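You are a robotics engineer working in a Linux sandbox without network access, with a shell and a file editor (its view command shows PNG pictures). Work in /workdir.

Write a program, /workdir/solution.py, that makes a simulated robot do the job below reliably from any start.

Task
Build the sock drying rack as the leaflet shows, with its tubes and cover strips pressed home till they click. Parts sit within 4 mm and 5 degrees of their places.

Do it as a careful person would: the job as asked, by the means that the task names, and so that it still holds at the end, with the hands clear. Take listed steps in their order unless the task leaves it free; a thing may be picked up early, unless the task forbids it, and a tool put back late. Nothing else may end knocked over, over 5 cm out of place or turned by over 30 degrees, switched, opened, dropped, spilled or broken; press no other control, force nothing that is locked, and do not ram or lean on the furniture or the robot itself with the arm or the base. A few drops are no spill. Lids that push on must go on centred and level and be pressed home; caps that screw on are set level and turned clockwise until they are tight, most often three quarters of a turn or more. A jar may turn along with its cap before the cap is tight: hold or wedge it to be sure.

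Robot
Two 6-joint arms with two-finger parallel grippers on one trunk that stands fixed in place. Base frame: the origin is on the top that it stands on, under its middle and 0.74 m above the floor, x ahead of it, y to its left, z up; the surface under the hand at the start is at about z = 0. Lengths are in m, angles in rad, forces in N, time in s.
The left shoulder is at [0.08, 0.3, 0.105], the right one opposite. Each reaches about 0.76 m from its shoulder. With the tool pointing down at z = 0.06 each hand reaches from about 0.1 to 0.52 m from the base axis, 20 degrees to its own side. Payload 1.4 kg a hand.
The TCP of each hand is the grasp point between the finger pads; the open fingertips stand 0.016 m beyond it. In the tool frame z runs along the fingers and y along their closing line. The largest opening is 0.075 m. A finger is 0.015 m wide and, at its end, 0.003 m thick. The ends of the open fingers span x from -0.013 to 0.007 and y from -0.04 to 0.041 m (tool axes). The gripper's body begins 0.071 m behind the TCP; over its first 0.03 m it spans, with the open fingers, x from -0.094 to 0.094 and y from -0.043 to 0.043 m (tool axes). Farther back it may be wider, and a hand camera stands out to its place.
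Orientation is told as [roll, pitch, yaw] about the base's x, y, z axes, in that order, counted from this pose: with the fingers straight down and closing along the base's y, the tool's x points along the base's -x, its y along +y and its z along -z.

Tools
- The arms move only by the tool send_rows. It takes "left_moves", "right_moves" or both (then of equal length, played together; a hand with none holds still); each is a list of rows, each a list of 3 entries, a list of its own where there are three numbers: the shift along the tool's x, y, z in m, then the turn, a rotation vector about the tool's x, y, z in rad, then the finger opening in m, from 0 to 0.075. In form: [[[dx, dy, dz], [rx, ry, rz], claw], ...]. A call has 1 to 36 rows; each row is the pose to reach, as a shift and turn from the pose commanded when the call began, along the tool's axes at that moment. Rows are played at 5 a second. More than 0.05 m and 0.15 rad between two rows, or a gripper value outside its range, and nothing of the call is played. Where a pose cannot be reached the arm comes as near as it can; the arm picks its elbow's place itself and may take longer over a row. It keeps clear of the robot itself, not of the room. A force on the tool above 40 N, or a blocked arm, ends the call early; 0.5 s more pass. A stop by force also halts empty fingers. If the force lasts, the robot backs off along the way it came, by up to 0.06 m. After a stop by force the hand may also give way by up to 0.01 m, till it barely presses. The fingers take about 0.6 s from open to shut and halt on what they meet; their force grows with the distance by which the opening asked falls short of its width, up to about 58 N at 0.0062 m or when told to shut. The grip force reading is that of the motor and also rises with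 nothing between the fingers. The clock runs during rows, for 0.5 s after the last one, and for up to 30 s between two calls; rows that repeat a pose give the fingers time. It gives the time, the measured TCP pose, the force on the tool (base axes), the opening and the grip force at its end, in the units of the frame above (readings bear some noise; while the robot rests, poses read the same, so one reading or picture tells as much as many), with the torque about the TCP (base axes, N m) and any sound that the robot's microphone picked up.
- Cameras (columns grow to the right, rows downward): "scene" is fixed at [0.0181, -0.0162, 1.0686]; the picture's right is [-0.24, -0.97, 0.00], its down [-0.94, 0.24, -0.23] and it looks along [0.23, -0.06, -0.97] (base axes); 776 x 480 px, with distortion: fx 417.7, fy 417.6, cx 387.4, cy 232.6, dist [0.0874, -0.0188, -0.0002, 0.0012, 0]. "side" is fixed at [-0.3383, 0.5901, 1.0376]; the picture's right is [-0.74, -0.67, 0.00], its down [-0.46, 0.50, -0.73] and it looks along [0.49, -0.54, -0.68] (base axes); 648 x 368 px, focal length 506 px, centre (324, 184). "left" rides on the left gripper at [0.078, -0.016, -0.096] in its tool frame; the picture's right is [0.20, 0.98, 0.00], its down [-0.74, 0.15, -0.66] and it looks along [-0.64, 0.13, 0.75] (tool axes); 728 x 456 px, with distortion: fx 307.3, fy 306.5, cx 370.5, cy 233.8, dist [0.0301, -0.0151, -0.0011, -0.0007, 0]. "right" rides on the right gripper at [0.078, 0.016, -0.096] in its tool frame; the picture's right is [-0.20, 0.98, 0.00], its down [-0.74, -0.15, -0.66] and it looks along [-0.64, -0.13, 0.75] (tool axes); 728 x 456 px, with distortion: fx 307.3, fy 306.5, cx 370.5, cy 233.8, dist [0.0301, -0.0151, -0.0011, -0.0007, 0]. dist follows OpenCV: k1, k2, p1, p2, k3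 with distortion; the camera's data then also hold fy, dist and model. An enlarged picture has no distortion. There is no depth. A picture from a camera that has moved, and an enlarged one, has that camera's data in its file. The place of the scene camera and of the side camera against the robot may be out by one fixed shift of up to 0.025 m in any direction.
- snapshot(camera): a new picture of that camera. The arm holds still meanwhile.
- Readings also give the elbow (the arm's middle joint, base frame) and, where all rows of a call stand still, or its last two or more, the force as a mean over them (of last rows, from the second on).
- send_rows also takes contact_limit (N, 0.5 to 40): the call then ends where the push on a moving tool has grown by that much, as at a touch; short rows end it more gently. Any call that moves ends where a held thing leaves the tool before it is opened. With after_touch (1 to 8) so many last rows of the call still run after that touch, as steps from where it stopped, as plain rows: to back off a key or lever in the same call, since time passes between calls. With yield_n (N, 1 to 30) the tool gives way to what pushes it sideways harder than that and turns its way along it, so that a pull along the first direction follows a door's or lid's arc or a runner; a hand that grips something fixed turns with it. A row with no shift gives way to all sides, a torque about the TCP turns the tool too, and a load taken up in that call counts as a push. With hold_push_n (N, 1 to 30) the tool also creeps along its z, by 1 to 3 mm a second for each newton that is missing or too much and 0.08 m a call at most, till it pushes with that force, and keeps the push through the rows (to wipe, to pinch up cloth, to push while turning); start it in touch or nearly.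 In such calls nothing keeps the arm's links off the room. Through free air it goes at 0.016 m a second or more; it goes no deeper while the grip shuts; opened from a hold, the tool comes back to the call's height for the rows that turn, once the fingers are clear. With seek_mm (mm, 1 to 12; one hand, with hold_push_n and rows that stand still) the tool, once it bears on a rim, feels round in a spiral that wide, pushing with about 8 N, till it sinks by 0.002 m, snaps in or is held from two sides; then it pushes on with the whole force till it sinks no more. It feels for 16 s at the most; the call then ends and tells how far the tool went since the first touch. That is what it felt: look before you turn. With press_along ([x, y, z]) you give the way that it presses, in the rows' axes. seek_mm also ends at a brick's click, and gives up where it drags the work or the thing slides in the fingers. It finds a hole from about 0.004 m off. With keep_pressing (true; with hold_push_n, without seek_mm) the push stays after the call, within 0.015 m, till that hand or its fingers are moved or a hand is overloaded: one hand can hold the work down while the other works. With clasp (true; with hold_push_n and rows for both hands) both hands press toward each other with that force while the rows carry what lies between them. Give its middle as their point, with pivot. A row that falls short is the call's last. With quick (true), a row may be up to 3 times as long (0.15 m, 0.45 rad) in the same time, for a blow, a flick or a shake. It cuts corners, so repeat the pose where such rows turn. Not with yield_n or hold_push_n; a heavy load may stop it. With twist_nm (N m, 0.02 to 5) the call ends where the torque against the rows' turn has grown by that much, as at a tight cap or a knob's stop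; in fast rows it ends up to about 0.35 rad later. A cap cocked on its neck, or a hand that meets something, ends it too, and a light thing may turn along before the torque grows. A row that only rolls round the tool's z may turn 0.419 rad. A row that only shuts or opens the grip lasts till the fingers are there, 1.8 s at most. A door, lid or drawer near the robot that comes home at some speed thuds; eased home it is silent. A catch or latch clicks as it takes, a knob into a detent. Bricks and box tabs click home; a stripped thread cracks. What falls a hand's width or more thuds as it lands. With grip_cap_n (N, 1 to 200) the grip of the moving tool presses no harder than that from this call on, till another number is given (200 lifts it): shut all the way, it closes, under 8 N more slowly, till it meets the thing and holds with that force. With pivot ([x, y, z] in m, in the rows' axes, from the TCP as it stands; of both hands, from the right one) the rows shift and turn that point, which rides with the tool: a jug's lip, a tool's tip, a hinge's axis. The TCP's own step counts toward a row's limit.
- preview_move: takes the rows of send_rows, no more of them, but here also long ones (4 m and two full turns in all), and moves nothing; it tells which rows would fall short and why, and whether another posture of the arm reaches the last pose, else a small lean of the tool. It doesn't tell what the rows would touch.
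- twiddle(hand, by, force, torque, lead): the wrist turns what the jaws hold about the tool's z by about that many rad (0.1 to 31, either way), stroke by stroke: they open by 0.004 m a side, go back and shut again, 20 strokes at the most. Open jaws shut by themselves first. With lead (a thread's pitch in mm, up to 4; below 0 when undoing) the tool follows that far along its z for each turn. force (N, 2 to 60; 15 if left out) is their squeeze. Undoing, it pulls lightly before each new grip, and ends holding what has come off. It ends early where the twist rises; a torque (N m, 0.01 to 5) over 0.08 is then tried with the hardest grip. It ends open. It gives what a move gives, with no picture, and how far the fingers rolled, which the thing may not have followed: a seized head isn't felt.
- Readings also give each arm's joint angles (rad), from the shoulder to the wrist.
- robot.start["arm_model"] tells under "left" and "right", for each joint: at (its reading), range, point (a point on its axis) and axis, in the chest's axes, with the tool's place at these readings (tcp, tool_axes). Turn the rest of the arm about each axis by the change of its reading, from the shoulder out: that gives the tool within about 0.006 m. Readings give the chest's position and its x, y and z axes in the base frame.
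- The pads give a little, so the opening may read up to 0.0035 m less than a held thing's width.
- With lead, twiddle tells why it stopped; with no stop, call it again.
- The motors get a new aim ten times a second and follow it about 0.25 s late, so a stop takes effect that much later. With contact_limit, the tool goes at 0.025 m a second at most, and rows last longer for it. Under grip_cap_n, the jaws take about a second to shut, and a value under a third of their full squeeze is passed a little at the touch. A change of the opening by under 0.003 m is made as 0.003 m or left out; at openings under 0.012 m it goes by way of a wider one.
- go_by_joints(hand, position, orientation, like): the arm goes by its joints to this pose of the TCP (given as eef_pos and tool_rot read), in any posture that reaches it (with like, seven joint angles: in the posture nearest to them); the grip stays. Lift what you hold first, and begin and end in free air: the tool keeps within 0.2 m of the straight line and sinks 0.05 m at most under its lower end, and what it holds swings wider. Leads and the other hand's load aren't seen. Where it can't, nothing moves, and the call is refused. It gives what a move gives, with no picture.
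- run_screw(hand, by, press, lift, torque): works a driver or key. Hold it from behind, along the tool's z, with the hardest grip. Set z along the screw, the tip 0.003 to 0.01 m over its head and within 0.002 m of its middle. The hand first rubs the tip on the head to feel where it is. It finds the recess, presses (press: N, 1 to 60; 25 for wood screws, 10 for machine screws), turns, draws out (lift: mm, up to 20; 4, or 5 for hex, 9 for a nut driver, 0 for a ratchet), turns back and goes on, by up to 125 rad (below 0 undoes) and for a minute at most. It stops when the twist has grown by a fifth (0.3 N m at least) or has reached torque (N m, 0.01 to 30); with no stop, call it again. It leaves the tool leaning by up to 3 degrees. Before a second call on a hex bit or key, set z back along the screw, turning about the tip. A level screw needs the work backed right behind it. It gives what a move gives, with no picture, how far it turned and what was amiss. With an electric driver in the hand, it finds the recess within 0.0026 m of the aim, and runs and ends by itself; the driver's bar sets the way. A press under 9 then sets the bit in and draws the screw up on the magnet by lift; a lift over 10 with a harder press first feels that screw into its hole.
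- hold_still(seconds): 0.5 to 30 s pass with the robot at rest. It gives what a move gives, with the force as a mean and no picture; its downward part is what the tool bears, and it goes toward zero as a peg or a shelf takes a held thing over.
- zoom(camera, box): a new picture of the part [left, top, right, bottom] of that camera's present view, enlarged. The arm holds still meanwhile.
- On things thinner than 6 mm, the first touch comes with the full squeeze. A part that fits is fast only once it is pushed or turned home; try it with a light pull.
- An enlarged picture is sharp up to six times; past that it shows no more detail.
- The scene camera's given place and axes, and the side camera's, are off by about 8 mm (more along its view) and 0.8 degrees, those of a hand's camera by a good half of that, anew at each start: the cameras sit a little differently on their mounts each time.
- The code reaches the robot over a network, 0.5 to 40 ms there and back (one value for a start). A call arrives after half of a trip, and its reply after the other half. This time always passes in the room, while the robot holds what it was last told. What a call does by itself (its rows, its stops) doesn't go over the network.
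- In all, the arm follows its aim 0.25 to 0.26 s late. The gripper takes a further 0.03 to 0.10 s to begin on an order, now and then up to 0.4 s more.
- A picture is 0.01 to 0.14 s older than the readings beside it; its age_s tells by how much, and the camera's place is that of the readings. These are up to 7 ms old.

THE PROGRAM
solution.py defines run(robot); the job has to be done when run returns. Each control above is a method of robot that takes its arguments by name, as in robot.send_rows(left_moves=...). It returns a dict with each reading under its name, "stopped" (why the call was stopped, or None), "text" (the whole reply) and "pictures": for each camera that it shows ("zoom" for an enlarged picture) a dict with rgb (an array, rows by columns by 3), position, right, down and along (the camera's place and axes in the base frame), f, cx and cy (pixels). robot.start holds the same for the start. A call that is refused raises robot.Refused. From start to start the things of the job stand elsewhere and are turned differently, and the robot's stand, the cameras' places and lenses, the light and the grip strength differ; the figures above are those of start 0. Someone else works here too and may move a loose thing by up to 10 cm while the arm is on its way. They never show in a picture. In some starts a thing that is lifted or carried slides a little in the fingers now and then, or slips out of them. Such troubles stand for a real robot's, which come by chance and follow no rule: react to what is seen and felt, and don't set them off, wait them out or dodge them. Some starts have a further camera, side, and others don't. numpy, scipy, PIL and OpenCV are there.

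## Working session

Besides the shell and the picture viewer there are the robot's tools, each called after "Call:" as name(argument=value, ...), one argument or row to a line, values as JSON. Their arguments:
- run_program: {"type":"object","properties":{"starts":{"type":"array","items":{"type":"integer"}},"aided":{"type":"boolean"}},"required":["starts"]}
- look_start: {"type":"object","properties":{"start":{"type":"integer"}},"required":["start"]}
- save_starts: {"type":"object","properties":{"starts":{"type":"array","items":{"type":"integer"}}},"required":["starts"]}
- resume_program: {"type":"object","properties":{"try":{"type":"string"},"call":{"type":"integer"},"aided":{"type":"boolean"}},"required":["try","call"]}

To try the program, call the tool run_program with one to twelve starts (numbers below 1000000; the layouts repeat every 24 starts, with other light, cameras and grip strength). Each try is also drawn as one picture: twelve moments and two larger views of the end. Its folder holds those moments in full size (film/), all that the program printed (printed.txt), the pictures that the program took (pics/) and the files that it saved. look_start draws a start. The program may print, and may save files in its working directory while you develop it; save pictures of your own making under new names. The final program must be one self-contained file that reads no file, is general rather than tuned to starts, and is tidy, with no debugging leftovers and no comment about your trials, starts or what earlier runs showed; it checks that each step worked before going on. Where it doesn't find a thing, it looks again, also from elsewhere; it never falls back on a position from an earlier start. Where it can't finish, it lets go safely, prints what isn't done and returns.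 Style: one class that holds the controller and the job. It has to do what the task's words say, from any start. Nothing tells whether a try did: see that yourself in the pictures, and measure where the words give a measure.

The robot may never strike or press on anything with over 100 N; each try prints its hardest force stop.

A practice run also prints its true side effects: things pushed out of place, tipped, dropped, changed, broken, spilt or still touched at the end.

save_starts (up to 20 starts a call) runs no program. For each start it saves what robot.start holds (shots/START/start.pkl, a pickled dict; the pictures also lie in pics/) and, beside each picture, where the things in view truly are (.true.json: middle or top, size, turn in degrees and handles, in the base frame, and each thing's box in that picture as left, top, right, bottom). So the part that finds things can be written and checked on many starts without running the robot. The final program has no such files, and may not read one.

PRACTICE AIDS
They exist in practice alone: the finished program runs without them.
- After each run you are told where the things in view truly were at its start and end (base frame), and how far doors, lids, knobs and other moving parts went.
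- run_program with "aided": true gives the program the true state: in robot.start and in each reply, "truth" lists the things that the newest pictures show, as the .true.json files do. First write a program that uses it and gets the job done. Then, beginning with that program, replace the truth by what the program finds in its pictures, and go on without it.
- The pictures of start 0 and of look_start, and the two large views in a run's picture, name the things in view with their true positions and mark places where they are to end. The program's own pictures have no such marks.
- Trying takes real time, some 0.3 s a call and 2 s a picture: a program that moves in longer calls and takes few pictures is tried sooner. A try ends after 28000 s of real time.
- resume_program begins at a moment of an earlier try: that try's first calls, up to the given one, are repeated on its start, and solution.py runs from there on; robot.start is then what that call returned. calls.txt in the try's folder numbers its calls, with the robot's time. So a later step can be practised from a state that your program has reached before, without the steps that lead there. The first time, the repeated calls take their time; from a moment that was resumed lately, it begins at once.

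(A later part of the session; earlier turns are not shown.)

```bash
cd /workdir && cp old/final_050.py solution.py && cat mk.sh && cat -n src/main.py | sed -n 1,460p
```

```text
#!/bin/bash
# mk.sh [dev [extra files]] | final
cd /workdir
if [ "$1" = final ]; then cat src/{kin,shapes,vision,plan,main}.py > solution.py
else shift; cat src/{kin,shapes,vision,plan,main,draw,dev}.py "$@" > solution.py; fi
python3 -m py_compile solution.py && wc -l solution.py
     1	
     2	
     3	# ---------------------------------------------------------------- the job
     4	
     5	BAR_PATTERNS = {"base": (GREY, 0.01, 0.28, 0.21), "rail": (TEAL, 0.03, 0.215, 0.022),
     6	                "strip": (YELLOW, 0.008, 0.215, 0.02), "rest": (WHITE, 0.024, 0.262, 0.009, NOTCHES),
     7	                "holder": (WOOD, 0.022, 0.23, 0.062), "rod": (WHITE, 0.01, 0.262, 0.009),
     8	                "tube": (GREY, 0.008, 0.16, 0.014)}
     9	LYING = {"tube": [shifted((-TUBE_LENGTH / 2, 0, TUBE_R)) @ turned(1, np.pi / 2) @ turned(2, np.pi / 2)],
    10	         "rail": [np.eye(4)] + [shifted((0, s * 0.026, 0.016)) @ turned(0, s * 1.73) for s in (-1, 1)],
    11	         "rod": [shifted(0.007 * UP)],
    12	         "strip": [np.eye(4), shifted((0, STRIP_TOP / 2, HALF_WIDTH)) @ turned(0, np.pi / 2)]}
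    13	LAYING = {**LYING, "strip": [np.eye(4), shifted(0.012 * UP) @ turned(0, 0.9)]}  # one on edge is left to tip over
    14	FIXTURES = "holder", "rest"
    15	PARKING_YAWS = (2.3, 1.1, 0.0)
    16	SHAKE = FRICTION * (1, 1, -1, 1, 1, 1)
    17	PRESS_SPOTS = {"tube": [(0, 0, TUBE_LENGTH)], "strip": [(x, 0, STRIP_TOP) for x in (0, -0.08, 0.08, 0)]}
    18	MOST_STEPS, MOST_FAILURES = 70, 8  # in all, and with one part
    19	LEAST_SHARE = 0.62  # of a thing's outline that has to show for it to count as found
    20	REACH = 0.75  # m from an arm's foot, beyond which nothing can be taken
    21	DETOUR = 4  # the cost of laying a part down to take it anew
    22	SURVEYING = (-1.7, -0.7, 0.7, 0.7, -0.7, -1.9), (1.7, 1.0, 2.4, 1.45, 0.7, 1.9)  # ranges of postures
    23	WATCHING = (-2.2, -0.8, 0.6, -0.3, -1.25, -1.95), (2.2, 1.2, 2.6, 1.48, 1.25, 1.95)
    24	SEARCHES = (0.07, 11), (0.15, 8), (0.35, 5)  # how widely spots to look at are strewn, and how many must show
    25	MEETING = np.array([0.35, 0, 0.44])  # about where one hand passes a part to the other
    26	WIDEST_TURN = 2.0  # rad within one call, whose rotation vectors must stay well under half a turn
    27	
    28	
    29	def play_of(thing, shift, turn):
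    30	    """How a resting thing may differ from where it is believed to be, given its looseness sideways."""
    31	    if not thing.parent:
    32	        upright = thing.local[2, :3] ** 2
    33	        return spread(shift * (1 - upright) + 0.05, turn * upright + 0.02) + thing.astray * spread(0.5, (2, 0.3, 0.3))
    34	    if thing.kind == "tube":
    35	        lean = 0.03 if thing.parent.kind == "holder" else 1
    36	        return spread((shift / 2, shift / 2, 0.3), (lean, lean, 0.01))
    37	    if thing.kind == "rod":
    38	        return spread((2 * shift, shift, 0.3), (0.01, 0.1, turn))
    39	    return spread((shift, shift, 0.3), (0.3, 0.1, turn))
    40	
    41	
    42	def skidding(bar, shift, turn):
    43	    """Limits, in a lying bar's own axes, for it to skid across and swing round by so many millimetres and degrees."""
    44	    return {"y": shift, "yaw": turn} if abs(where(bar)[2, 2]) > 0.7 else {"z": shift, "pitch": turn}
    45	
    46	
    47	def doubt_of_guess(thing):
    48	    """By how many millimetres and degrees a thing may be off the place that its colour suggests."""
    49	    if thing.kind in ("base", "holder"):
    50	        return {"x": 33, "y": 30, "yaw": 15}
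    51	    if thing.kind != "tube":
    52	        return {"x": 33, **skidding(thing, 9, 5)}
    53	    if thing.parent:
    54	        return {}
    55	    return {"x": 12, "y": 12} if thing.local[2, 2] > 0.5 else {"x": 15, "z": 45, "pitch": 7}
    56	
    57	
    58	def remoteness(spot):
    59	    """How far a spot on the table is from the nearer arm's foot."""
    60	    return min(np.linalg.norm(np.subtract(spot, foot[:2])) for foot in ARM_FOOT.values())
    61	
    62	
    63	def core_of(thing):
    64	    """Points along the inside of a thing."""
    65	    return apply(where(thing), HANDLING.get(thing.kind, HANDLING["spot"]).beads[:, :3])
    66	
    67	
    68	def poses_of(things):
    69	    return [(thing, thing.local, thing.parent, thing.seat) for thing in things]
    70	
    71	
    72	def restore(poses):
    73	    for thing, local, parent, seat in poses:
    74	        thing.local, thing.parent, thing.seat = local, parent, seat
    75	
    76	
    77	def allow_for_sag(arm, sag):
    78	    """Changes by how much the motors' aim is set off from the postures asked, leaving the present aim as it is."""
    79	    arm.command, arm.sag = arm.command + sag - arm.sag, sag
    80	
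    81	
    82	def misplacement(part, pose):
    83	    """How far a part's mating ends are from where they would be in a pose."""
    84	    ends = HANDLING[part.kind].ends
    85	    return apply(where(part), ends) - apply(pose, ends)
    86	
    87	
    88	def upside_down(part):
    89	    """Whether a strip has fallen on its face. It looks the same then, but balks at clicking in."""
    90	    return part.kind == "strip" and part.astray and part.balks > 1
    91	
    92	
    93	class RackBuilder:
    94	    """Looks at the kit, calibrates the arms on it and puts the parts in one after the other."""
    95	
    96	    def __init__(self, robot):
    97	        self.robot = robot
    98	        self.troubles = RuntimeError, ValueError, robot.Refused
    99	        self.rng = np.random.default_rng(0)
   100	        self.arms = [make_arm(hand, robot.start) for hand in ARM_FOOT]
   101	        self.scene = make_thing("scene", camera_pose(robot.start["pictures"]["scene"]), play=spread((8, 8, 20), 0.8))
   102	        for camera in [self.scene] + [arm.camera for arm in self.arms]:
   103	            camera.table = table_colour(robot.start["pictures"][camera.kind])
   104	            camera.view = make_view(robot.start["pictures"][camera.kind], camera)
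   105	        self.body = make_thing("body", np.eye(4), shape=body_shape(where(self.scene)[2, 3]))
   106	        self.room = make_thing("room", np.eye(4))
   107	        self.kit = make_kit()
   108	        self.base = self.kit[0]
   109	        self.seats = make_seats(self.base)
   110	        self.things = []  # all whose place is known
   111	        self.part, self.seat = self.base, None  # the part in work, and where it is going
   112	        self.outset = None  # the view from above before the work begins
   113	        self.in_vain = []  # where the fingers have shut on nothing
   114	        self.table = None  # two corners of the area that things were seen to stand on
   115	
   116	    # ------------------------------------------------------------ moving
   117	
   118	    def hear(self, reply):
   119	        for arm in self.arms:
   120	            if arm.hand + "_eef_pos" in reply:
   121	                read_arm(arm, reply)
   122	        self.part.clicks += len(re.findall(r"heard.*(snap|click)", reply["text"]))
   123	        return reply
   124	
   125	    def play(self, arm, postures, opening=None):
   126	        """Sends the arm through the postures, one a row where the steps are short enough."""
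   127	        arm.opening = arm.opening if opening is None else opening
   128	        if headroom(np.array(postures)).min() < -0.2:
   129	            raise RuntimeError("a pose is out of reach")
   130	        arm.watching = False
   131	        postures = [arm.command, *np.clip(postures, Q_LOW + arm.sag, Q_HIGH + arm.sag)]
   132	        path = np.array(sum(map(paced, postures, postures[1:]), []))
   133	        while len(path):
   134	            moves = twist(inv(link_frames(arm.command - arm.sag)[6]) @ link_frames(path[:36] - arm.sag)[:, 6])
   135	            moves = moves[np.maximum.accumulate(np.linalg.norm(moves[:, 3:], axis=1)) < WIDEST_TURN]
   136	            rows = [[move[:3].tolist(), move[3:].tolist(), float(arm.opening)] for move in moves]
   137	            reply = self.hear(self.robot.send_rows(**{arm.hand + "_moves": rows}))
   138	            short = re.search(r"out of reach.*?row (\d+).*", reply["text"])
   139	            if reply["stopped"] or short:
   140	                for halted in self.arms if reply["stopped"] else [arm]:
   141	                    halted.command, halted.sag, halted.in_step = halted.q, 0, False
   142	                self.get_in_step(arm)
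   143	                raise RuntimeError(reply["stopped"] or short[0])
   144	            arm.command, path = path[len(rows) - 1], path[len(rows):]
   145	            if arm.load and not arm.opening and not self.grips(arm, arm.load):
   146	                raise RuntimeError(f"the {arm.load.kind} has slipped out of the fingers")
   147	        return reply
   148	
   149	    def get_in_step(self, arm):
   150	        """Rows count from the commanded pose, which is uncertain after a stop; this sets it anew."""
   151	        if not arm.in_step:
   152	            T = shifted(ARM_FOOT[arm.hand]) @ link_frames(arm.q)[6]
   153	            turn = Rotation.from_matrix((T @ TOOL_DOWN)[:3, :3]).as_euler("xyz")
   154	            with contextlib.suppress(self.robot.Refused):
   155	                reply = self.robot.go_by_joints(hand=arm.hand, position=T[:3, 3].tolist(), orientation=turn.tolist(),
   156	                                                like=arm.readings)
   157	                arm.command, arm.sag, arm.in_step = arm.q, 0, True
   158	                self.hear(reply)
   159	
   160	    def shake(self, arm, q, size):
   161	        """Shakes the joints out of their friction, ever less."""
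   162	        swings = [q + SHAKE * swing * (-1) ** i for i, swing in enumerate(np.linspace(size, 0.7, 8))]
   163	        self.play(arm, paced(arm.command, q, 0.012) + list(np.repeat(swings, 2, axis=0)) + [q])
   164	
   165	    def settle(self, arm, q, tries=1):
   166	        """Brings the free arm to rest at q, and allows in this place for what it sags off its aim."""
   167	        for _ in range(tries):
   168	            self.shake(arm, q, 1.6)
   169	            allow_for_sag(arm, np.clip(arm.sag + 0.6 * (arm.q - q), -FRICTION, FRICTION))
   170	            miss = twist(inv(link_frames(q)[6]) @ link_frames(arm.q)[6])
   171	            if np.linalg.norm(miss / spread(1.5, 0.6)) < 1:
   172	                break
   173	
   174	    def glide(self, arm, T, step=0.012, within=np.inf):
   175	        """Moves the tool straight to T, each joint's aim leading by its friction."""
   176	        here = where(arm.tool)
   177	        move = twist(inv(here) @ T)
   178	        count = 2 + int(max(np.linalg.norm(move[:3]) / step, np.linalg.norm(move[3:]) / 0.06))
   179	        pivot = inv(self.grasp_of(arm))[:3, 3] if arm.load and T[2, 3] < here[2, 3] else (0, 0, 0)
   180	        path = easy_posture(arm, here @ untwist(np.outer(np.linspace(0, 1, count + 1)[1:], move)), pivot)
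   181	        lead = FRICTION * np.tanh(np.diff([arm.q, *path], axis=0) * count / 0.004)
   182	        reply = self.play(arm, list(path + lead) + [path[-1] + lead[-1]])
   183	        for _ in range(3):
   184	            if np.linalg.norm((where(arm.tool) - T)[:3, 3]) > within:
   185	                lead = np.clip(arm.command - path[-1] + 0.8 * (path[-1] - arm.q), -2 * FRICTION, 2 * FRICTION)
   186	                reply = self.play(arm, [path[-1] + lead] * 2)
   187	        return reply
   188	
   189	    def other(self, arm):
   190	        return self.arms[arm is self.arms[0]]
   191	
   192	    def obstacles(self, arm, but=None):
   193	        things = [thing for thing in self.things if thing not in (arm.load, but)]
   194	        return surroundings([self.body, self.room] + things, self.other(arm))
   195	
   196	    def space_for(self, arm):
   197	        """A function that gives the arm's clearance in any postures, with what it holds now."""
   198	        obstacles = self.obstacles(arm)
   199	        load = arm.load and load_beads(arm.load.kind, self.grasp_of(arm))
   200	        gap = arm.gap if arm.load else arm.opening
   201	        return lambda q: np.min([clearance(arm, q, gap, load, obstacles), guard_clearance(arm, q) - 0.01,
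   202	                                 (outreach(q) - 0.02) / 2], 0)
   203	
   204	    def travel(self, arm, goal):
   205	        """Goes to a posture by a way that keeps clear of everything."""
   206	        self.get_in_step(arm)
   207	        route = headroom(goal) > 0 and find_route(arm.q, goal, self.space_for(arm), self.rng)
   208	        if not route:
   209	            raise RuntimeError("there is no free way for the arm")
   210	        allow_for_sag(arm, USUAL_SAG)
   211	        route[0], step = arm.command, 0.03 if arm.load else 0.04
   212	        self.play(arm, sum((paced(a, b, step) for a, b in zip(route, route[1:])), []) + [goal] * 2)
   213	
   214	    def park(self, arm, yaw=PARKING_YAWS[0]):
   215	        """Swings the arm aside; with a part in the hand, it waits over the place where it took that."""
   216	        goal = arm.lifted if arm.load else np.array([yaw * np.sign(ARM_FOOT[arm.hand][1]), 0.15, 0.95, 1.4, 0, 0])
   217	        if span(arm.command, goal) > 0.01:
   218	            arm.bias = np.eye(4)  # it holds only near the posture in which it was seen
   219	            self.travel(arm, goal)
   220	
   221	    def park_both(self, yaw=PARKING_YAWS[0]):
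   222	        first, second = sorted(self.arms, key=lambda arm: not arm.watching)
   223	        with contextlib.suppress(RuntimeError):
   224	            self.park(first, yaw)
   225	        self.park(second, yaw)
   226	        self.park(first, yaw)
   227	
   228	    def rise(self, arm, height):
   229	        """Takes the hand straight up toward a height, as far as it reaches."""
   230	        poses = shifted(np.linspace(0, max(height - where(arm.tool)[2, 3], 0) * UP, 20)) @ where(arm.tool)
   231	        reached = np.minimum.accumulate(headroom(easy_posture(arm, poses))) > -0.05
   232	        self.glide(arm, poses[max(reached.sum() - 1, 0)], 0.015)
   233	
   234	    # ------------------------------------------------------------ looking
   235	
   236	    def snapshot(self, camera):
   237	        camera.view = make_view(self.hear(self.robot.snapshot(camera=camera.kind))["pictures"][camera.kind], camera)
   238	        return camera.view
   239	
   240	    def close_up(self, camera, things, margin=0.015):
   241	        """An enlarged view of some things."""
   242	        size = camera.view.size
   243	        pixels = np.clip(project(camera.view, extent(things, margin))[0], 0, size)
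   244	        half = np.clip((np.ptp(pixels, axis=0) / size).max(), 1 / 6, 1) * size / 2
   245	        middle = np.clip((pixels.min(0) + pixels.max(0)) / 2, half, size - half)
   246	        box = np.clip([middle - half, middle + half], 0, size).ravel().tolist()
   247	        return make_view(self.hear(self.robot.zoom(camera=camera.kind, box=box))["pictures"]["zoom"], camera)
   248	
   249	    def limbs(self):
   250	        return [self.body] + [thing for arm in self.arms for thing in [*arm.links.values(), *arm.fingers]]
   251	
   252	    def occluders(self):
   253	        return self.things + self.limbs()
   254	
   255	    def of_kind(self, *kinds):
   256	        return [thing for thing in self.things if thing.kind in kinds]
   257	
   258	    def group_of(self, carrier):
   259	        """A thing with all that it carries."""
   260	        return [thing for thing in self.kit if carrier in lineage(thing)]
   261	
   262	    def lose(self, thing):
   263	        """Forgets where a thing is."""
   264	        group = self.group_of(thing)
   265	        self.things = [other for other in self.things if other not in group]
   266	        put(thing, where(thing), None, None)
   267	        thing.seat, thing.clicks, thing.balks, thing.astray = None, 0, 0, thing.kind in LYING
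   268	
   269	    def guesses(self, thing, view):
   270	        """Yields places where a thing may be. One that went astray may have fallen over, or onto the rack."""
   271	        colour, height, *bars = BAR_PATTERNS[thing.kind]
   272	        if thing.astray:
   273	            yield from filter(None, self.free_seats(thing.kind) + [thing.origin])
   274	        if thing.kind == "tube":
   275	            view = changes(view, self.outset) if view.camera is self.scene else view
   276	            yield from (make_thing("seat", shifted((x, y, 0))) for x, y in match_posts(view, self.limbs()))
   277	        former, poses = heading_of(thing.local), LYING[thing.kind] if thing.astray else [np.eye(4)]
   278	        for level in (0, RAIL_LEVEL + RAIL_TOP)[:1 + thing.astray]:
   279	            for x, y, heading in match_bars(view, self.limbs(), colour, level + height, *bars):
   280	                place = shifted((x, y, level)) @ turned(2, heading + np.pi * np.round((former - heading) / np.pi))
   281	                if remoteness((x, y)) < REACH and (not level or covers(self.base, (x, y, 0))):
   282	                    yield from (make_thing("seat", place @ pose) for pose in poses)
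   283	
   284	    def try_out(self, thing, camera, free):
   285	        """Fits a thing to a close-up of its guessed place and tells how well that bears it out.
   286	        Also gives the close-up, unless so much is hidden from above that a look from elsewhere will do better."""
   287	        group = self.group_of(thing)
   288	        view = self.close_up(camera, group, 0.035)
   289	        eye = where(camera)[:3, 3]
   290	        align([view], group, thing, self.occluders(), 3, **doubt_of_guess(thing))
   291	        if thing.astray and not thing.parent:
   292	            fit_edges([view], group, free, self.occluders() + group)
   293	            rest_on(thing, self.things + [self.room], eye)
   294	        fit = fit_edges([view], group, free, self.occluders() + group, 12)
   295	        share, count = support(fit, group)
   296	        vague = camera is self.scene and camera not in free and np.diag(covariance_of(fit, thing))[:2].max() > 1e-6
   297	        core = core_of(thing)
   298	        known = np.isfinite(cast(self.of_kind(thing.kind), eye, core)[0]).mean() > 0.6
   299	        in_body = thing.astray and distance_to(obstacles_of([self.body]), core[None], 0)[0] < 0.001
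   300	        misses = sum(np.linalg.norm(core.mean(0) - spot) < 0.015 for spot in self.in_vain)
   301	        if count < 40 or known or in_body:
   302	            return 0, None
   303	        if vague and not thing.astray:
   304	            return min(share, LEAST_SHARE), None
   305	        return min(share, LEAST_SHARE + (share - LEAST_SHARE) / 2 ** misses), view
   306	
   307	    def locate(self, thing, camera):
   308	        """Looks for a thing with a camera, and returns the close-up that shows it.
   309	        A thing that is only glimpsed stays missing, but its place is noted for the search."""
   310	        group, results = self.group_of(thing), []
   311	        free = group + [camera] * (not self.things)
   312	        unfitted = poses_of(free)
   313	        for place in self.guesses(thing, camera.view):
   314	            self.set_down(thing, place)
   315	            for part in group:
   316	                part.play = play_of(part, 3, 1.5) if part is thing else play_of(part, 0.5, 0.3)
   317	            share, view = self.try_out(thing, camera, free)
   318	            results.append((share, view, poses_of(free)))
   319	            restore(unfitted)
   320	            if share > 0.8 and not thing.astray:
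   321	                break
   322	        _, view, poses = max(results + [(LEAST_SHARE, None, unfitted)], key=lambda result: result[0])
   323	        restore(poses)
   324	        self.things += group * bool(view)
   325	        return view
   326	
   327	    def missing(self):
   328	        return [thing for thing in self.kit if thing.parent is None and thing not in self.things]
   329	
   330	    def survey(self):
   331	        """Looks from above for all things whose place is unknown, with the arms out of the way in one way after
   332	        the other. The first time, this also corrects the scene camera's pose."""
   333	        for yaw in PARKING_YAWS:
   334	            if self.of_kind("leaflet") and not self.missing():
   335	                break
   336	            self.park_both(yaw)
   337	            self.snapshot(self.scene)
   338	            views = [view for thing in self.missing() for view in [self.locate(thing, self.scene)] if view]
   339	            if self.of_kind("base") and not self.of_kind("leaflet"):
   340	                fit_edges(views, self.things, self.things + [self.scene], self.occluders(), 12)
   341	                self.things.append(make_thing("leaflet", leaflet_pose(self.scene.view, where(self.base)[:3, 3])))
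   342	
   343	    def search(self, thing):
   344	        """Looks for a thing with the hands' cameras, around where it was last known to be."""
   345	        for (scatter, least), arm in itertools.product(SEARCHES, [arm for arm in self.arms if not arm.load]):
   346	            spots = np.clip(self.rng.normal(where(thing)[:3, 3], scatter, (12, 3)), (0, -0.8, 0), (0.6, 0.8, 0))
   347	            postures = self.viewpoints(arm, WATCHING, spots, least, 0.9)
   348	            if len(postures):
   349	                self.park(self.other(arm))
   350	                self.travel(arm, postures[link_frames(postures)[:, 6, 2, 3].argmax()])
   351	                self.look(arm)
   352	                if self.locate(thing, arm.camera):
   353	                    return self.park(arm)
   354	        raise RuntimeError(f"a {thing.kind} is nowhere to be seen")
   355	
   356	    def inspect(self):
   357	        """Checks from above that all things are where they are believed to be, and finds those that are not."""
   358	        self.park_both()
   359	        self.base.local, self.base.play = levelled(self.base.local), play_of(self.base, 0.01, 0.01)
   360	        glance = fit_edges([self.snapshot(self.scene)], self.things, [self.base], self.occluders(), 2)
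   361	        for carrier in [thing for thing in self.kit if thing.parent is None and thing in self.things]:
   362	            group = [thing for thing in self.group_of(carrier) if thing.kind not in FIXTURES]
   363	            disturbed = any(thing.failures for thing in [carrier] + group) and self.gone(glance, [carrier])
   364	            if carrier.kind in FIXTURES and (disturbed or self.gone(glance, group)):
   365	                self.lose(carrier)
   366	                self.things += [] if self.locate(carrier, self.scene) else self.group_of(carrier)
   367	            if carrier is self.base or any(self.gone(glance, [thing]) for thing in group):
   368	                free = [thing for thing in group if not self.is_fixed(thing)]
   369	                for thing in free:
   370	                    thing.play = play_of(thing, 2, 1) if thing is carrier else play_of(thing, 1, 0.5)
   371	                fit = fit_edges([self.close_up(self.scene, group)], group, free, self.occluders())
   372	                for thing in free:
   373	                    if thing in self.things and self.gone(fit, self.group_of(thing)):
   374	                        self.lose(thing)
   375	        self.survey()
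   376	        due = self.unfinished()
   377	        needed = [self.base] + [lineage(part)[-1] for part in due if part.kind == due[0].kind]
   378	        for thing in self.missing():
   379	            if thing in needed:
   380	                self.search(thing)
   381	        for part in self.kit:
   382	            if part.seat and not self.is_fixed(part) and np.abs(misplacement(part, where(part.seat))).max() > 0.003:
   383	                part.seat = None
   384	                part.failures += 1
   385	
   386	    def is_fixed(self, part):
   387	        """Whether a part has clicked in or bears others."""
   388	        later = list(itertools.dropwhile(part.kind.__ne__, self.seats))[1:]
   389	        return bool(part.seat) and (part.clicks > 0 or any(other.seat for other in self.of_kind(*later)))
   390	
   391	    def gone(self, fit, things):
   392	        """Whether the things should show in a fit's pictures but do so in none."""
   393	        shares = [share for share, count in (support(fit, things, view.camera) for view in fit.views) if count > 20]
   394	        return bool(shares) and max(shares) < 0.5
   395	
   396	    def look(self, arm, loose=(), subject=None, sliding=None):
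   397	        """Fits the tool, its load and the loose things to the hand's picture, and to close-ups of some things
   398	        from above and from the other hand if that is watching."""
   399	        arms = [arm] + [other for other in self.arms if other.watching]
   400	        views = [self.snapshot(arm.camera)]
   401	        if subject:
   402	            views += [self.close_up(camera, subject) for camera in [self.scene] + [other.camera for other in arms[1:]]]
   403	        for looking in arms:
   404	            known = min(len(looking.sightings), 5)
   405	            looking.tool.play = spread((12, 7, 5, 4, 3, 2)[known], (3.5, 2, 1.2, 0.9, 0.7, 0.5)[known])
   406	        marks = self.things if len(arm.sightings) > 2 or subject else self.of_kind("base", "rail", "strip")
   407	        free, occluders = [looking.tool for looking in arms] + list(loose), self.occluders()
   408	        if arm.load:
   409	            arm.grip.local = arm.held_at
   410	            free.append(arm.grip)
   411	        believed = poses_of(thing for thing in free if thing is not sliding)
   412	        fit = fit_edges(views, marks, free, occluders, 9 if len(arm.sightings) > 3 else 14)
   413	        fitted, part = poses_of(free), arm.load or sliding
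   414	        if sliding and self.has_slid(views, arm, sliding):
   415	            restore(believed)
   416	            held_at, rival = arm.grip.local, fit_edges(views, marks, free, occluders)
   417	            if agreement(rival, part) > agreement(fit, part) + 3:
   418	                arm.held_at, fit = held_at, rival
   419	            else:
   420	                restore(fitted)
   421	        for looking in arms:
   422	            self.learn(looking, fit)
   423	        return fit
   424	
   425	    def has_slid(self, views, arm, thing):
   426	        """Searches farther than a fit reaches, for a part that has slid in the fingers or on the table."""
   427	        part, across = (arm.load, {"z": 12, "pitch": 15}) if arm.load else (thing, skidding(thing, 12, 5))
   428	        lengthwise = {"x": 40 if part.kind == "tube" else 110}
   429	        return any([align(views, [part], thing, self.occluders(), 1, **limits) for limits in (across, lengthwise)])
   430	
   431	    def learn(self, arm, fit):
   432	        """Improves the arm's calibration by where a fit has shown its tool to be."""
   433	        share, count = support(fit, [thing for thing in self.things if thing is not arm.load], arm.camera)
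   434	        covariance = covariance_of(fit, arm.tool)
   435	        if share > 0.65 and count > 40 and np.all(np.diag(covariance) < (0.4 * arm.tool.play) ** 2):
   436	            arm.sightings.append((arm.q, where(arm.tool), covariance))
   437	            arm.errors = fit_arm_errors(arm.hand, arm.sightings)
   438	        reckoned = true_frames(arm.hand, arm.errors, arm.q)[6]
   439	        arm.bias = inv(reckoned) @ where(arm.tool) if share > 0.5 else np.eye(4)
   440	        arm.tool.local = reckoned @ arm.bias
   441	
   442	    def viewpoints(self, arm, ranges, points, least, distance):
   443	        """Free postures in which the hand's camera sees at least so many of the points within that distance."""
   444	        q = self.rng.uniform(*ranges, (30000, 6))
   445	        eyes = true_frames(arm.hand, arm.errors, q)[:, 6] @ arm.camera.local
   446	        x, y, z = np.moveaxis((points - eyes[:, None, :3, 3]) @ eyes[:, :3, :3], -1, 0)
   447	        seen = (np.abs(x) < z) & (y > -0.62 * z) & (y < 0.5 * np.abs(x) - 0.15 * z)
   448	        seen &= x * x + y * y + z * z < distance ** 2
   449	        q = np.vstack([q[(seen.sum(1) >= least) & (eyes[:, 2, 3] > 0.15)][:800], arm.q])
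   450	        apart = distance_to(self.obstacles(arm), *arm_beads(arm, q, arm.opening))
   451	        return q[:-1][((apart > (0.045 if arm.sightings else 0.06)) & (self.space_for(arm)(q) > 0.02))[:-1]]
   452	
   453	    def post_watcher(self, arm, seat):
   454	        """Brings the other hand to where its camera sees the held part and its seat from the side."""
   455	        watcher, beads = self.other(arm), HANDLING[arm.load.kind].beads[:, :3]
   456	        points = np.vstack([apply(where(thing), beads) for thing in (arm.load, seat)])
   457	        points = points[points[:, 2] < points[:, 2].min() + 0.13]
   458	        watcher.opening = 0.075
   459	        for least in (len(points), len(points) // 2, len(points) // 4):
   460	            q = self.viewpoints(watcher, WATCHING, points, least, 0.8)
```

```bash
cd /workdir && cat -n src/main.py | sed -n 460,901p
```

```text
   460	            q = self.viewpoints(watcher, WATCHING, points, least, 0.8)
   461	            if len(q) > 5:
   462	                break
   463	        eyes = (true_frames(watcher.hand, watcher.errors, q)[:, 6] @ watcher.camera.local)[:, :3, 3]
   464	        sight = eyes - points.mean(0)
   465	        merit = (0.1 + np.abs(unit(sight) @ where(arm.tool)[:3, 1])) / (0.4 + np.linalg.norm(sight, axis=1))
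   466	        best = np.argsort(-merit)[:50]
   467	        screens = [thing for thing in self.things if thing is not arm.load] + [*arm.links.values(), *arm.fingers]
   468	        shown = [np.mean(cast(screens, eye, points)[0] > np.linalg.norm(points - eye, axis=1) - 0.02)
   469	                 for eye in eyes[best]]
   470	        q, watcher.watching = q[best[np.argsort(-merit[best] * np.square(shown))]], False
   471	        while len(q) and not watcher.watching:
   472	            with contextlib.suppress(RuntimeError):
   473	                self.travel(watcher, q[0])
   474	                watcher.watching = True
   475	            q = q[span(watcher.q, q) < span(watcher.q, q[0]) - 0.05]
   476	
   477	    def calibrate(self, arm):
   478	        """Learns from the fingers' outlines where the camera sits on the hand, and from the kit the arm's errors."""
   479	        mount, views = arm.camera.local, [arm.camera.view]
   480	        marks = [apply(where(self.base), (x, y, SOCKET_TOP)) for x, y in SOCKETS]
   481	        marks += [apply(where(bar), (x, 0, 0.02)) for bar in self.of_kind("rail", "strip") for x in (-0.07, 0.07)]
   482	        for least, distance in ((5, 0.5), (4, 0.55), (3, 0.6), (3, 0.7)):
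   483	            choices = self.viewpoints(arm, SURVEYING, np.array(marks), least, distance)
   484	            if len(choices) > 25:
   485	                break
   486	        for _ in range(min(10, len(choices))):
   487	            novelty = np.min([span(choices, q) for q, _, _ in arm.sightings] or [-span(choices, choices.mean(0))], 0)
   488	            self.travel(arm, choices[novelty.argmax()])
   489	            choices = np.delete(choices, novelty.argmax(), 0)
   490	            if len(views) < 4:
   491	                views.append(self.snapshot(arm.camera))
   492	                arm.camera.local = mount
   493	                fit_edges(views, arm.fingers, [arm.camera], arm.fingers, 12)
   494	            self.look(arm)
   495	            if len(arm.sightings) == 5:
   496	                break
   497	        self.park(arm)
   498	
   499	    # ------------------------------------------------------------ choosing
   500	
   501	    def visits(self, arm, part, place, grasps):
   502	        """Costs and turns of the best visits by each grasp, to the part or to a seat for it. Over the table, a held
   503	        part may be let go a little early. After a failure, chance has a say in the choice."""
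   504	        pose = shifted(0.005 * UP * bool(arm.load and not place.parent)) @ where(place)
   505	        costs, turns = best_visits(arm, part.kind, pose, grasps, self.obstacles(arm, part), place is not part)
   506	        return costs + self.rng.uniform(0, 2 * part.failures, len(costs)), turns
   507	
   508	    def efforts(self, part, place):
   509	        """What it costs each arm, by each grasp, to take a part where it is or to put it into a seat."""
   510	        return np.array([self.visits(arm, part, place, HANDLING[part.kind].grasps)[0] for arm in self.arms])
   511	
   512	    def best_turn(self, arm, part, place, grasp):
   513	        cost, turn = self.visits(arm, part, place, grasp[None])
   514	        if np.isinf(cost[0]):
   515	            raise RuntimeError("the place is out of reach")
   516	        return turn[0]
   517	
   518	    def free_seats(self, kind):
   519	        return [seat for seat in self.seats[kind] if not any(part.seat is seat for part in self.kit)]
   520	
   521	    def bare_spots(self, part):
   522	        """Some places on the bare table where a part can be laid down; what rolls is not, unless it has fallen."""
   523	        if part.kind in ("tube", "rod") and not part.astray:
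   524	            return []
   525	        poses = shifted(self.rng.uniform((0.12, -0.6, 0), (0.48, 0.6, 0), (800, 3)))
   526	        lying = self.rng.choice(LAYING[part.kind][:None if part.astray else 1], len(poses))
   527	        poses = poses @ turned(2, self.rng.uniform(0, np.pi, len(poses))) @ lying
   528	        beads = load_beads(part.kind, inv(poses))
   529	        obstacles = obstacles_of([self.body] + [thing for thing in self.things if thing is not part])
   530	        free = distance_to(obstacles, beads[..., :3], beads[..., 3]) > 0.03
   531	        on_top = np.all((beads[..., :2] > self.table[0]) & (beads[..., :2] < self.table[1]), axis=(1, 2))
   532	        poses = poses[free & on_top & is_bare(self.scene.view, beads).all(1)]
   533	        return [make_thing("seat", pose) for pose in poses[:12 + 6 * part.failures]]
   534	
   535	    def choose(self, kind):
   536	        """The next part of a kind to move: with which arm, by which grasp, and where to.
   537	        If no grasp suits both its place and its seat, it is first laid down somewhere handier."""
   538	        how, seats = HANDLING[kind], self.free_seats(kind)
   539	        parts = [part for part in self.of_kind(kind) if not part.seat]
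   540	        take = np.array([self.efforts(part, part) for part in parts]) + how.awkward
   541	        give = np.array([self.efforts(parts[0], seat) for seat in seats])
   542	        direct = np.minimum((take[:, None] + give).min((2, 3)), 1e3)
   543	        cramped = ramp(np.array([remoteness(where(seat)[:2, 3]) for seat in seats]), 0.25, 0.05)
   544	        urgency = direct + 10 * cramped  # what will hem an arm in comes last
   545	        urgency -= 100 * np.array([[part.astray or part.parent is self.base] for part in parts])
   546	        i, j = min(zip(*linear_sum_assignment(direct)), key=lambda pair: urgency[pair])
   547	        options = [(take[i] + give[j], seats[j])]
   548	        for spot in self.bare_spots(parts[i]) if direct[i, j] > 2 * DETOUR else ():
   549	            via = self.efforts(parts[i], spot)
   550	            options.append((take[i] + via + (via + give[j] + how.awkward).min(initial=100) + DETOUR, spot))
   551	        costs, seat = min(options, key=lambda option: option[0].min())
   552	        side, grasp = np.unravel_index(costs.argmin(), costs.shape)
   553	        return self.arms[side], parts[i], how.grasps[grasp], seat
   554	
   555	    def destination(self, arm):
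   556	        """Where a part goes that is still held after a mishap: the oftener it failed, the sooner back down."""
   557	        part = arm.load
   558	        seats, spares = self.free_seats(part.kind), [part.origin] + self.bare_spots(part)
   559	        costs = [self.visits(arm, part, seat, self.grasp_of(arm)[None])[0][0]
   560	                 + (seat in spares) * 20 * (1.7 - arm.failures) for seat in seats + spares]
   561	        return (seats + spares)[np.argmin(costs)]
   562	
   563	    def offering(self, giver, grasps):
   564	        """The posture in which a held part leaves the other hand the most of these grasps."""
   565	        q = self.rng.uniform(*WATCHING, (30000, 6))
   566	        poses = true_frames(giver.hand, giver.errors, q)[:, 6] @ inv(self.grasp_of(giver))
   567	        near = np.flatnonzero(np.linalg.norm(poses[:, :3, 3] - MEETING, axis=1) < 0.12)
   568	        near = near[self.space_for(giver)(q[near]) > 0.05]
   569	        room = headroom(joint_angles(inv(shifted(ARM_FOOT[self.other(giver).hand])) @ poses[near, None] @ grasps))
   570	        return q[near[np.argmax((room > 0.3).sum(1))]]
   571	
   572	    # ------------------------------------------------------------ handling parts
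   573	
   574	    def grasp_of(self, arm):
   575	        return inv(where(arm.load)) @ where(arm.tool)
   576	
   577	    def grips(self, arm, part):
   578	        sideways = abs(where(part)[:3, 2] @ where(arm.tool)[:3, 1]) > 0.7
   579	        return -0.004 < arm.gap - HANDLING[part.kind].widths[int(sideways)] < 0.003
   580	
   581	    def take_hold(self, arm, part, grasp):
   582	        """Notes that the part rides on the grip, a frame at the TCP whose x runs along the part."""
   583	        x, _, z = np.ptp(HANDLING[part.kind].ends, axis=0) @ grasp[:3, :3]
   584	        arm.load, arm.failures = part, 0
   585	        arm.held_at = arm.grip.local = turned(1, np.arctan2(-z, x))
   586	        put(part, where(arm.tool) @ inv(grasp), arm.grip, None)
   587	
   588	    def set_down(self, part, seat):
   589	        """Notes that the part rests in a place."""
   590	        put(part, where(seat), seat.parent and lineage(seat)[-1], play_of(part, 2, 1) + spread((0, 0, 2), (0, 1, 0)))
   591	        part.seat = seat if seat in self.seats.get(part.kind, ()) else None
   592	
   593	    def opening_for(self, arm, part, T):
   594	        """The opening that leaves the fingers at T most room between a part, perhaps askew, and its neighbours."""
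   595	        q, obstacles = posture(arm, T)[None], obstacles_of([self.body] + self.things)
   596	        gaps = HANDLING[part.kind].opening + np.arange(0, 0.029, 0.004)
   597	        room = np.concatenate([distance_to(obstacles, *arm_beads(arm, q, gap)) for gap in gaps])
   598	        return gaps[np.argmax(np.minimum(room, 0.008) - 0.1 * gaps)]
   599	
   600	    def seize(self, arm, part, turn, grasp):
   601	        """Moves in, shuts the fingers on a part and tells whether they hold it."""
   602	        self.glide(arm, where(part) @ turn @ grasp, within=0.002)
   603	        miss = twist(inv(where(part) @ turn @ grasp) @ where(arm.tool))
   604	        self.play(arm, [arm.q] * 3, 0)
   605	        if self.grips(arm, part):
   606	            self.take_hold(arm, part, grasp @ untwist(miss * (1, 0, 1, 0, 1, 0)))
   607	        return arm.load is part
   608	
   609	    def pick(self, arm, part, grasp):
   610	        turn = self.best_turn(arm, part, part, grasp)
   611	        arm.opening = self.opening_for(arm, part, where(part) @ turn @ grasp)
   612	        ready = easy_posture(arm, stations(part.kind, where(part) @ turn @ grasp)[0])
   613	        self.travel(arm, ready)
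   614	        self.settle(arm, ready)
   615	        holders = [holder for holder in self.of_kind("holder") if holder is part.parent]
   616	        loose, expected = [part] + holders, where(part)
   617	        for thing in loose:
   618	            thing.play = play_of(thing, 2, 1) + thing.astray * spread(2, 1)
   619	        fit = self.look(arm, loose, loose, None if part.parent or part.kind == "tube" else part)
   620	        if self.gone(fit, [part]) or np.abs(misplacement(part, expected)).max() > 0.01:
   621	            raise RuntimeError(f"the {part.kind} is no longer where it was")
   622	        part.origin = make_thing("seat", part.local, part.parent)
   623	        if not self.seize(arm, part, turn, grasp):
   624	            self.in_vain.append(core_of(part).mean(0))
   625	            self.lose(part)
   626	            raise RuntimeError(f"the fingers missed the {part.kind}")
   627	        self.lift(arm, [holder for holder in holders if support(fit, [holder])[0] > LEAST_SHARE])
   628	
   629	    def lift(self, arm, holders):
   630	        """Lifts the gripped part clear. If its holder leaves its place, the part is lowered again to feel
   631	        whether it still sticks in it, and is then let go."""
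   632	        _, T, _, above = stations(arm.load.kind, where(arm.tool))
   633	        arm.lifted = easy_posture(arm, above)
   634	        self.glide(arm, above)
   635	        for holder in holders:
   636	            share, count = support(self.look(arm, [holder], [holder]), [holder])
   637	            if count > 20 and share < 0.4:
   638	                holder.failures += 1
   639	                self.glide(arm, T, 0.006)
   640	                if (where(arm.tool) - T)[2, 3] < 0.012:
   641	                    self.release(arm, arm.load.origin)
   642	                    raise RuntimeError("the tube sticks in its holder")
   643	                self.glide(arm, above)
   644	
   645	    def turn_over(self, giver):
   646	        """Passes the held strip to the other hand, which takes it by its other face; returns that arm."""
   647	        taker, part, (grasps, awkward) = self.other(giver), giver.load, FLAT_GRASPS
   648	        behind = FACE_DOWN[:, None] @ grasps
   649	        turns, choices = np.nonzero(np.abs(behind[..., 0, 3] - self.grasp_of(giver)[0, 3]) > 0.075)
   650	        self.travel(giver, self.offering(giver, behind[turns, choices]))
   651	        self.look(giver, (), [part], giver.grip)
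   652	        taker.opening, T = 0.055, where(part) @ behind[turns, choices]
   653	        ready, there = posture(taker, T @ shifted(-0.05 * UP)), posture(taker, T)
   654	        room = np.minimum(headroom(ready), headroom(there))
   655	        able = (room > 0.1) & (self.space_for(taker)(np.nan_to_num(ready)) > 0.02)
   656	        if not able.any():
   657	            raise RuntimeError("the other hand cannot reach the strip")
   658	        best = np.where(able, awkward[choices] + 5 * ramp(room, 0.35, 0.1), np.inf).argmin()
   659	        self.travel(taker, ready[best])
   660	        self.settle(taker, ready[best])
   661	        part.play = spread(3, 1.5)
   662	        if self.gone(self.look(taker, [part], [part]), [part]):
   663	            raise RuntimeError("the strip does not show between the hands")
   664	        if self.seize(taker, part, FACE_DOWN[turns[best]], grasps[choices[best]]):
   665	            giver.load, part.balks, taker.lifted = None, 0, ready[best]
   666	        opener = self.other(taker) if taker.load else taker
   667	        self.play(opener, [opener.q] * 3, 0.055)
   668	        self.glide(taker, T[best] @ shifted(-0.05 * UP))
   669	        if giver.load:
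   670	            raise RuntimeError("the other hand missed the strip")
   671	        self.park(giver)
   672	        return taker
   673	
   674	    def look_at_work(self, arm, seat, sliding=None):
   675	        """Looks at the part in work together with its seat and what bears that."""
   676	        bearers = lineage(seat)[1:]
   677	        around = self.group_of(bearers[-1]) if bearers else []
   678	        for thing in bearers:
   679	            thing.local = thing.seat.local if thing.seat else levelled(thing.local)
   680	            thing.play = play_of(thing, 0.3, 0.2) if thing.parent else play_of(thing, 1.5, 0.7)
   681	        loose = bearers + [self.part] * (arm.load is None and not self.part.clicks)
   682	        fit = self.look(arm, loose, around + [self.part], sliding)
   683	        if self.gone(fit, around) or self.gone(fit, [self.part]):
   684	            raise RuntimeError(f"the {self.part.kind} or its seat is not where it should be")
   685	
   686	    def line_up(self, arm, seat, turn):
   687	        """Brings the held part to hover exactly over its seat."""
   688	        part = arm.load
   689	        self.look_at_work(arm, seat, arm.grip)
   690	        for attempt in range(6):
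   691	            hover = shifted((HANDLING[part.kind].depth + HOVER) * UP) @ where(seat) @ turn
   692	            self.settle(arm, easy_posture(arm, hover @ self.grasp_of(arm), inv(self.grasp_of(arm))[:3, 3]))
   693	            self.look_at_work(arm, seat, arm.grip)
   694	            off = np.linalg.norm(misplacement(part, where(seat) @ turn)[:, :2], axis=1).max()
   695	            if off < (0.0008 if part.kind == "strip" else 0.0012) + 0.0001 * attempt or not seat.parent:
   696	                break
   697	
   698	    def press(self, arm, T, point, force):
   699	        q = posture(arm, T)
   700	        slant = SLANTS[press_costs(arm, q[None]).argmin()]
   701	        aim = np.clip(q + press_offset(arm, q, point, force, slant), Q_LOW, Q_HIGH)
   702	        return self.play(arm, paced(arm.command, aim, 0.008) + [aim] * 2)
   703	
   704	    def press_home(self, arm, part, T, point):
   705	        """Presses ever harder till the part clicks, then eases off."""
   706	        for force in PRESSES:
   707	            if not part.clicks and (arm.load is None or self.grips(arm, part)):
   708	                with contextlib.suppress(RuntimeError):
   709	                    self.press(arm, T, point, force)
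   710	        self.play(arm, paced(arm.command, posture(arm, T), 0.015))
   711	
   712	    def insert(self, arm, seat, turn):
   713	        """Lowers the lined-up part, with a wiggle if it catches on a rim, and tells whether it went in."""
   714	        part, depth = arm.load, HANDLING[arm.load.kind].depth
   715	        T = where(seat) @ turn @ self.grasp_of(arm)
   716	        rest = max(depth - 0.01, 0)
   717	        entered = shifted(rest * UP) @ T
   718	
   719	        def height():
   720	            return misplacement(part, where(seat) @ turn)[:, 2].max()
   721	
   722	        self.glide(arm, entered, 0.006)
   723	        if height() > rest + 0.004:
   724	            self.shake(arm, posture(arm, shifted(((where(arm.tool) - T)[2, 3] - 0.003) * UP) @ T), 1.5)
   725	            self.press(arm, entered, entered[:3, 3], 6)
   726	            if height() > rest + 0.006:
   727	                return False
   728	        self.glide(arm, T, 0.006)
   729	        self.press(arm, T, T[:3, 3], 6)
   730	        if not part.clicks:
   731	            self.look_at_work(arm, seat)
   732	        aside = np.abs(misplacement(part, where(seat) @ turn).mean(0)[:2]).max()
   733	        return part.clicks or not seat.parent or (height() < max(depth - 0.0075, 0.0045) and aside < 0.005)
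   734	
   735	    def draw_out(self, arm, seat, turn):
   736	        """Lifts a part that seems to have missed its seat. If the rack comes along, it is set back down instead."""
   737	        rack, T, depth = self.group_of(self.base), where(arm.tool), HANDLING[arm.load.kind].depth
   738	        engaged = seat.parent is self.base and misplacement(arm.load, where(seat) @ turn)[:, 2].min() < depth - 0.005
   739	        self.glide(arm, shifted((depth + 0.01) * UP) @ T)
   740	        stuck = engaged and self.gone(self.look(arm, [self.base], rack), rack)
   741	        if stuck:
   742	            self.glide(arm, T, 0.006)
   743	        return not stuck
   744	
   745	    def release(self, arm, seat):
   746	        """Lets go of the held part in a seat and takes the hand away."""
   747	        part = arm.load
   748	        self.play(arm, paced(arm.command, arm.q, 0.015))
   749	        self.play(arm, [arm.q] * 2, HANDLING[part.kind].opening)
   750	        self.set_down(part, seat)
   751	        arm.load = None
   752	        self.glide(arm, stations(part.kind, where(arm.tool))[0])
   753	
   754	    def place(self, arm, seat):
   755	        part = arm.load
   756	        turn = self.best_turn(arm, part, seat, self.grasp_of(arm))
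   757	        self.travel(arm, easy_posture(arm, stations(part.kind, where(seat) @ turn @ self.grasp_of(arm))[3]))
   758	        self.post_watcher(arm, seat)
   759	        for _ in range(3):
   760	            self.line_up(arm, seat, turn)
   761	            if self.insert(arm, seat, turn) or not self.draw_out(arm, seat, turn):
   762	                break
   763	        else:
   764	            raise RuntimeError(f"the {part.kind} does not go in")
   765	        if seat in self.seats["tube"]:
   766	            self.press_home(arm, part, where(seat) @ turn @ self.grasp_of(arm), where(seat)[:3, 3])
   767	        self.release(arm, seat)
   768	        if not part.clicks:
   769	            self.look_at_work(arm, seat)
   770	        if seat in self.seats["rail"]:
   771	            cover = self.seats["strip"][self.seats["rail"].index(seat)]
   772	            put(cover, where(part) @ shifted(RAIL_TOP * UP), part, None)
   773	
   774	    def press_with_fingertips(self, part):
   775	        """Presses on a seated part, at one spot after the other, till it clicks."""
   776	        how = HANDLING["spot"]
   777	        for spot in PRESS_SPOTS[part.kind]:
   778	            point = apply(where(part), spot)
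   779	            visits = [best_visits(arm, "spot", shifted(point), how.grasps, self.obstacles(arm, part), True)
   780	                      for arm in self.arms]
   781	            costs = np.array([cost + how.awkward for cost, _ in visits])
   782	            if part.clicks or np.isinf(costs.min()):
   783	                continue
   784	            costs += self.rng.uniform(0, part.failures, costs.shape)
   785	            side, grasp = np.unravel_index(costs.argmin(), costs.shape)
   786	            arm, touch = self.arms[side], visits[side][1][grasp] @ how.grasps[grasp]
   787	            self.park(self.other(arm))
   788	            arm.opening = 0
   789	            self.travel(arm, easy_posture(arm, stations("spot", shifted(point) @ touch)[3]))
   790	            self.look_at_work(arm, part.seat)
   791	            point = apply(where(part), spot)
   792	            _, T, hover, above = stations("spot", shifted(point) @ touch)
   793	            self.settle(arm, posture(arm, hover), 3)
   794	            self.glide(arm, T, 0.006)
   795	            self.press_home(arm, part, T, point)
   796	            self.glide(arm, above)
   797	        if not part.clicks:
   798	            part.balks += 1
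   799	            if upside_down(part):
   800	                part.seat = None
   801	            raise RuntimeError(f"the {part.kind} does not click")
   802	
   803	    # ------------------------------------------------------------ the whole job
   804	
   805	    def recover(self, arm):
   806	        """After a mishap: finds out whether the hand still holds its part, and takes it out of the work."""
   807	        part, arm.in_step = arm.load, False
   808	        arm.failures += 1
   809	        if part and part.clicks:
   810	            self.release(arm, self.seat)
   811	        elif part:
   812	            self.hear(self.robot.hold_still(seconds=1))
   813	            if not self.grips(arm, part):
   814	                arm.load = None
   815	                self.lose(part)
   816	        if self.space_for(arm)(arm.q[None])[0] < 0.03:
   817	            self.play(arm, [arm.q] * 2, None if arm.load else min(arm.gap + 0.015, max(arm.opening, 0.042)))
   818	            self.rise(arm, where(arm.tool)[2, 3] + 0.05)
   819	        if arm.load and arm.failures > 3:
   820	            self.put_back(arm)
   821	
   822	    def unfinished(self):
   823	        """The parts that are not home yet, in the leaflet's order."""
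   824	        return [part for kind in self.seats for part in self.kit
   825	                if part.kind == kind and not (part.seat and (part.clicks or kind not in PRESS_SPOTS))]
   826	
   827	    def advance(self):
   828	        """Takes the next step."""
   829	        kind = self.unfinished()[0].kind
   830	        waiting = [part for part in self.unfinished() if part.kind == kind and part.seat]
   831	        loaded = [arm for arm in self.arms if arm.load]
   832	        if loaded:
   833	            arm = self.turn_over(loaded[0]) if upside_down(self.part) else loaded[0]
   834	            self.seat = self.destination(arm)
   835	            self.place(arm, self.seat)
   836	        elif waiting:
   837	            self.part = waiting[0]
   838	            self.press_with_fingertips(self.part)
   839	        else:
   840	            arm, self.part, grasp, self.seat = self.choose(kind)
   841	            self.pick(arm, self.part, grasp)
   842	            if not upside_down(self.part):
   843	                self.place(arm, self.seat)
   844	
   845	    def prepare(self):
   846	        """Finds the kit and calibrates the arms on it."""
   847	        for arm in self.arms:
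   848	            self.rise(arm, 0.3)
   849	        self.survey()
   850	        if self.base in self.missing():
   851	            self.search(self.base)
   852	            self.survey()
   853	        for arm in self.arms:
   854	            self.calibrate(arm)
   855	        self.body.local = shifted(np.mean([arm.errors[12:15] for arm in self.arms], 0))
   856	        corners = extent([self.body] + self.of_kind("base", "rail", "strip", *FIXTURES))[:, :2]
   857	        self.outset, self.table = self.snapshot(self.scene), (corners.min(0), corners.max(0))
   858	
   859	    def assemble(self):
   860	        for _ in range(MOST_STEPS):
   861	            try:
   862	                if not self.outset:
   863	                    self.prepare()
   864	                self.inspect()
   865	                if not self.unfinished():
   866	                    return
   867	                self.advance()
   868	            except self.troubles as trouble:
   869	                print(trouble)
   870	                self.part.failures += 1
   871	                for arm in self.arms:
   872	                    with contextlib.suppress(*self.troubles):
   873	                        self.recover(arm)
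   874	                if self.part.failures >= MOST_FAILURES:
   875	                    return
   876	
   877	    def put_back(self, arm):
   878	        """Sets the held part down where it was taken from, or on the bare table."""
   879	        for seat in [arm.load.origin] + self.bare_spots(arm.load):
   880	            with contextlib.suppress(*self.troubles):
   881	                if arm.load:
   882	                    grasp = self.grasp_of(arm)
   883	                    T = where(seat) @ self.best_turn(arm, arm.load, seat, grasp) @ grasp
   884	                    self.travel(arm, easy_posture(arm, stations(arm.load.kind, T)[3]))
   885	                    self.settle(arm, posture(arm, stations(arm.load.kind, T)[2]), 3)
   886	                    self.glide(arm, T, 0.006)
   887	                    self.release(arm, seat)
   888	
   889	    def build(self):
   890	        self.assemble()
   891	        for arm in self.arms:
   892	            if arm.load:
   893	                self.put_back(arm)
   894	        with contextlib.suppress(*self.troubles):
   895	            self.park_both()
   896	        if self.unfinished():
   897	            print("Not done:", ", ".join(part.kind for part in self.unfinished()))
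   898	
   899	
   900	def run(robot):
   901	    RackBuilder(robot).build()
```

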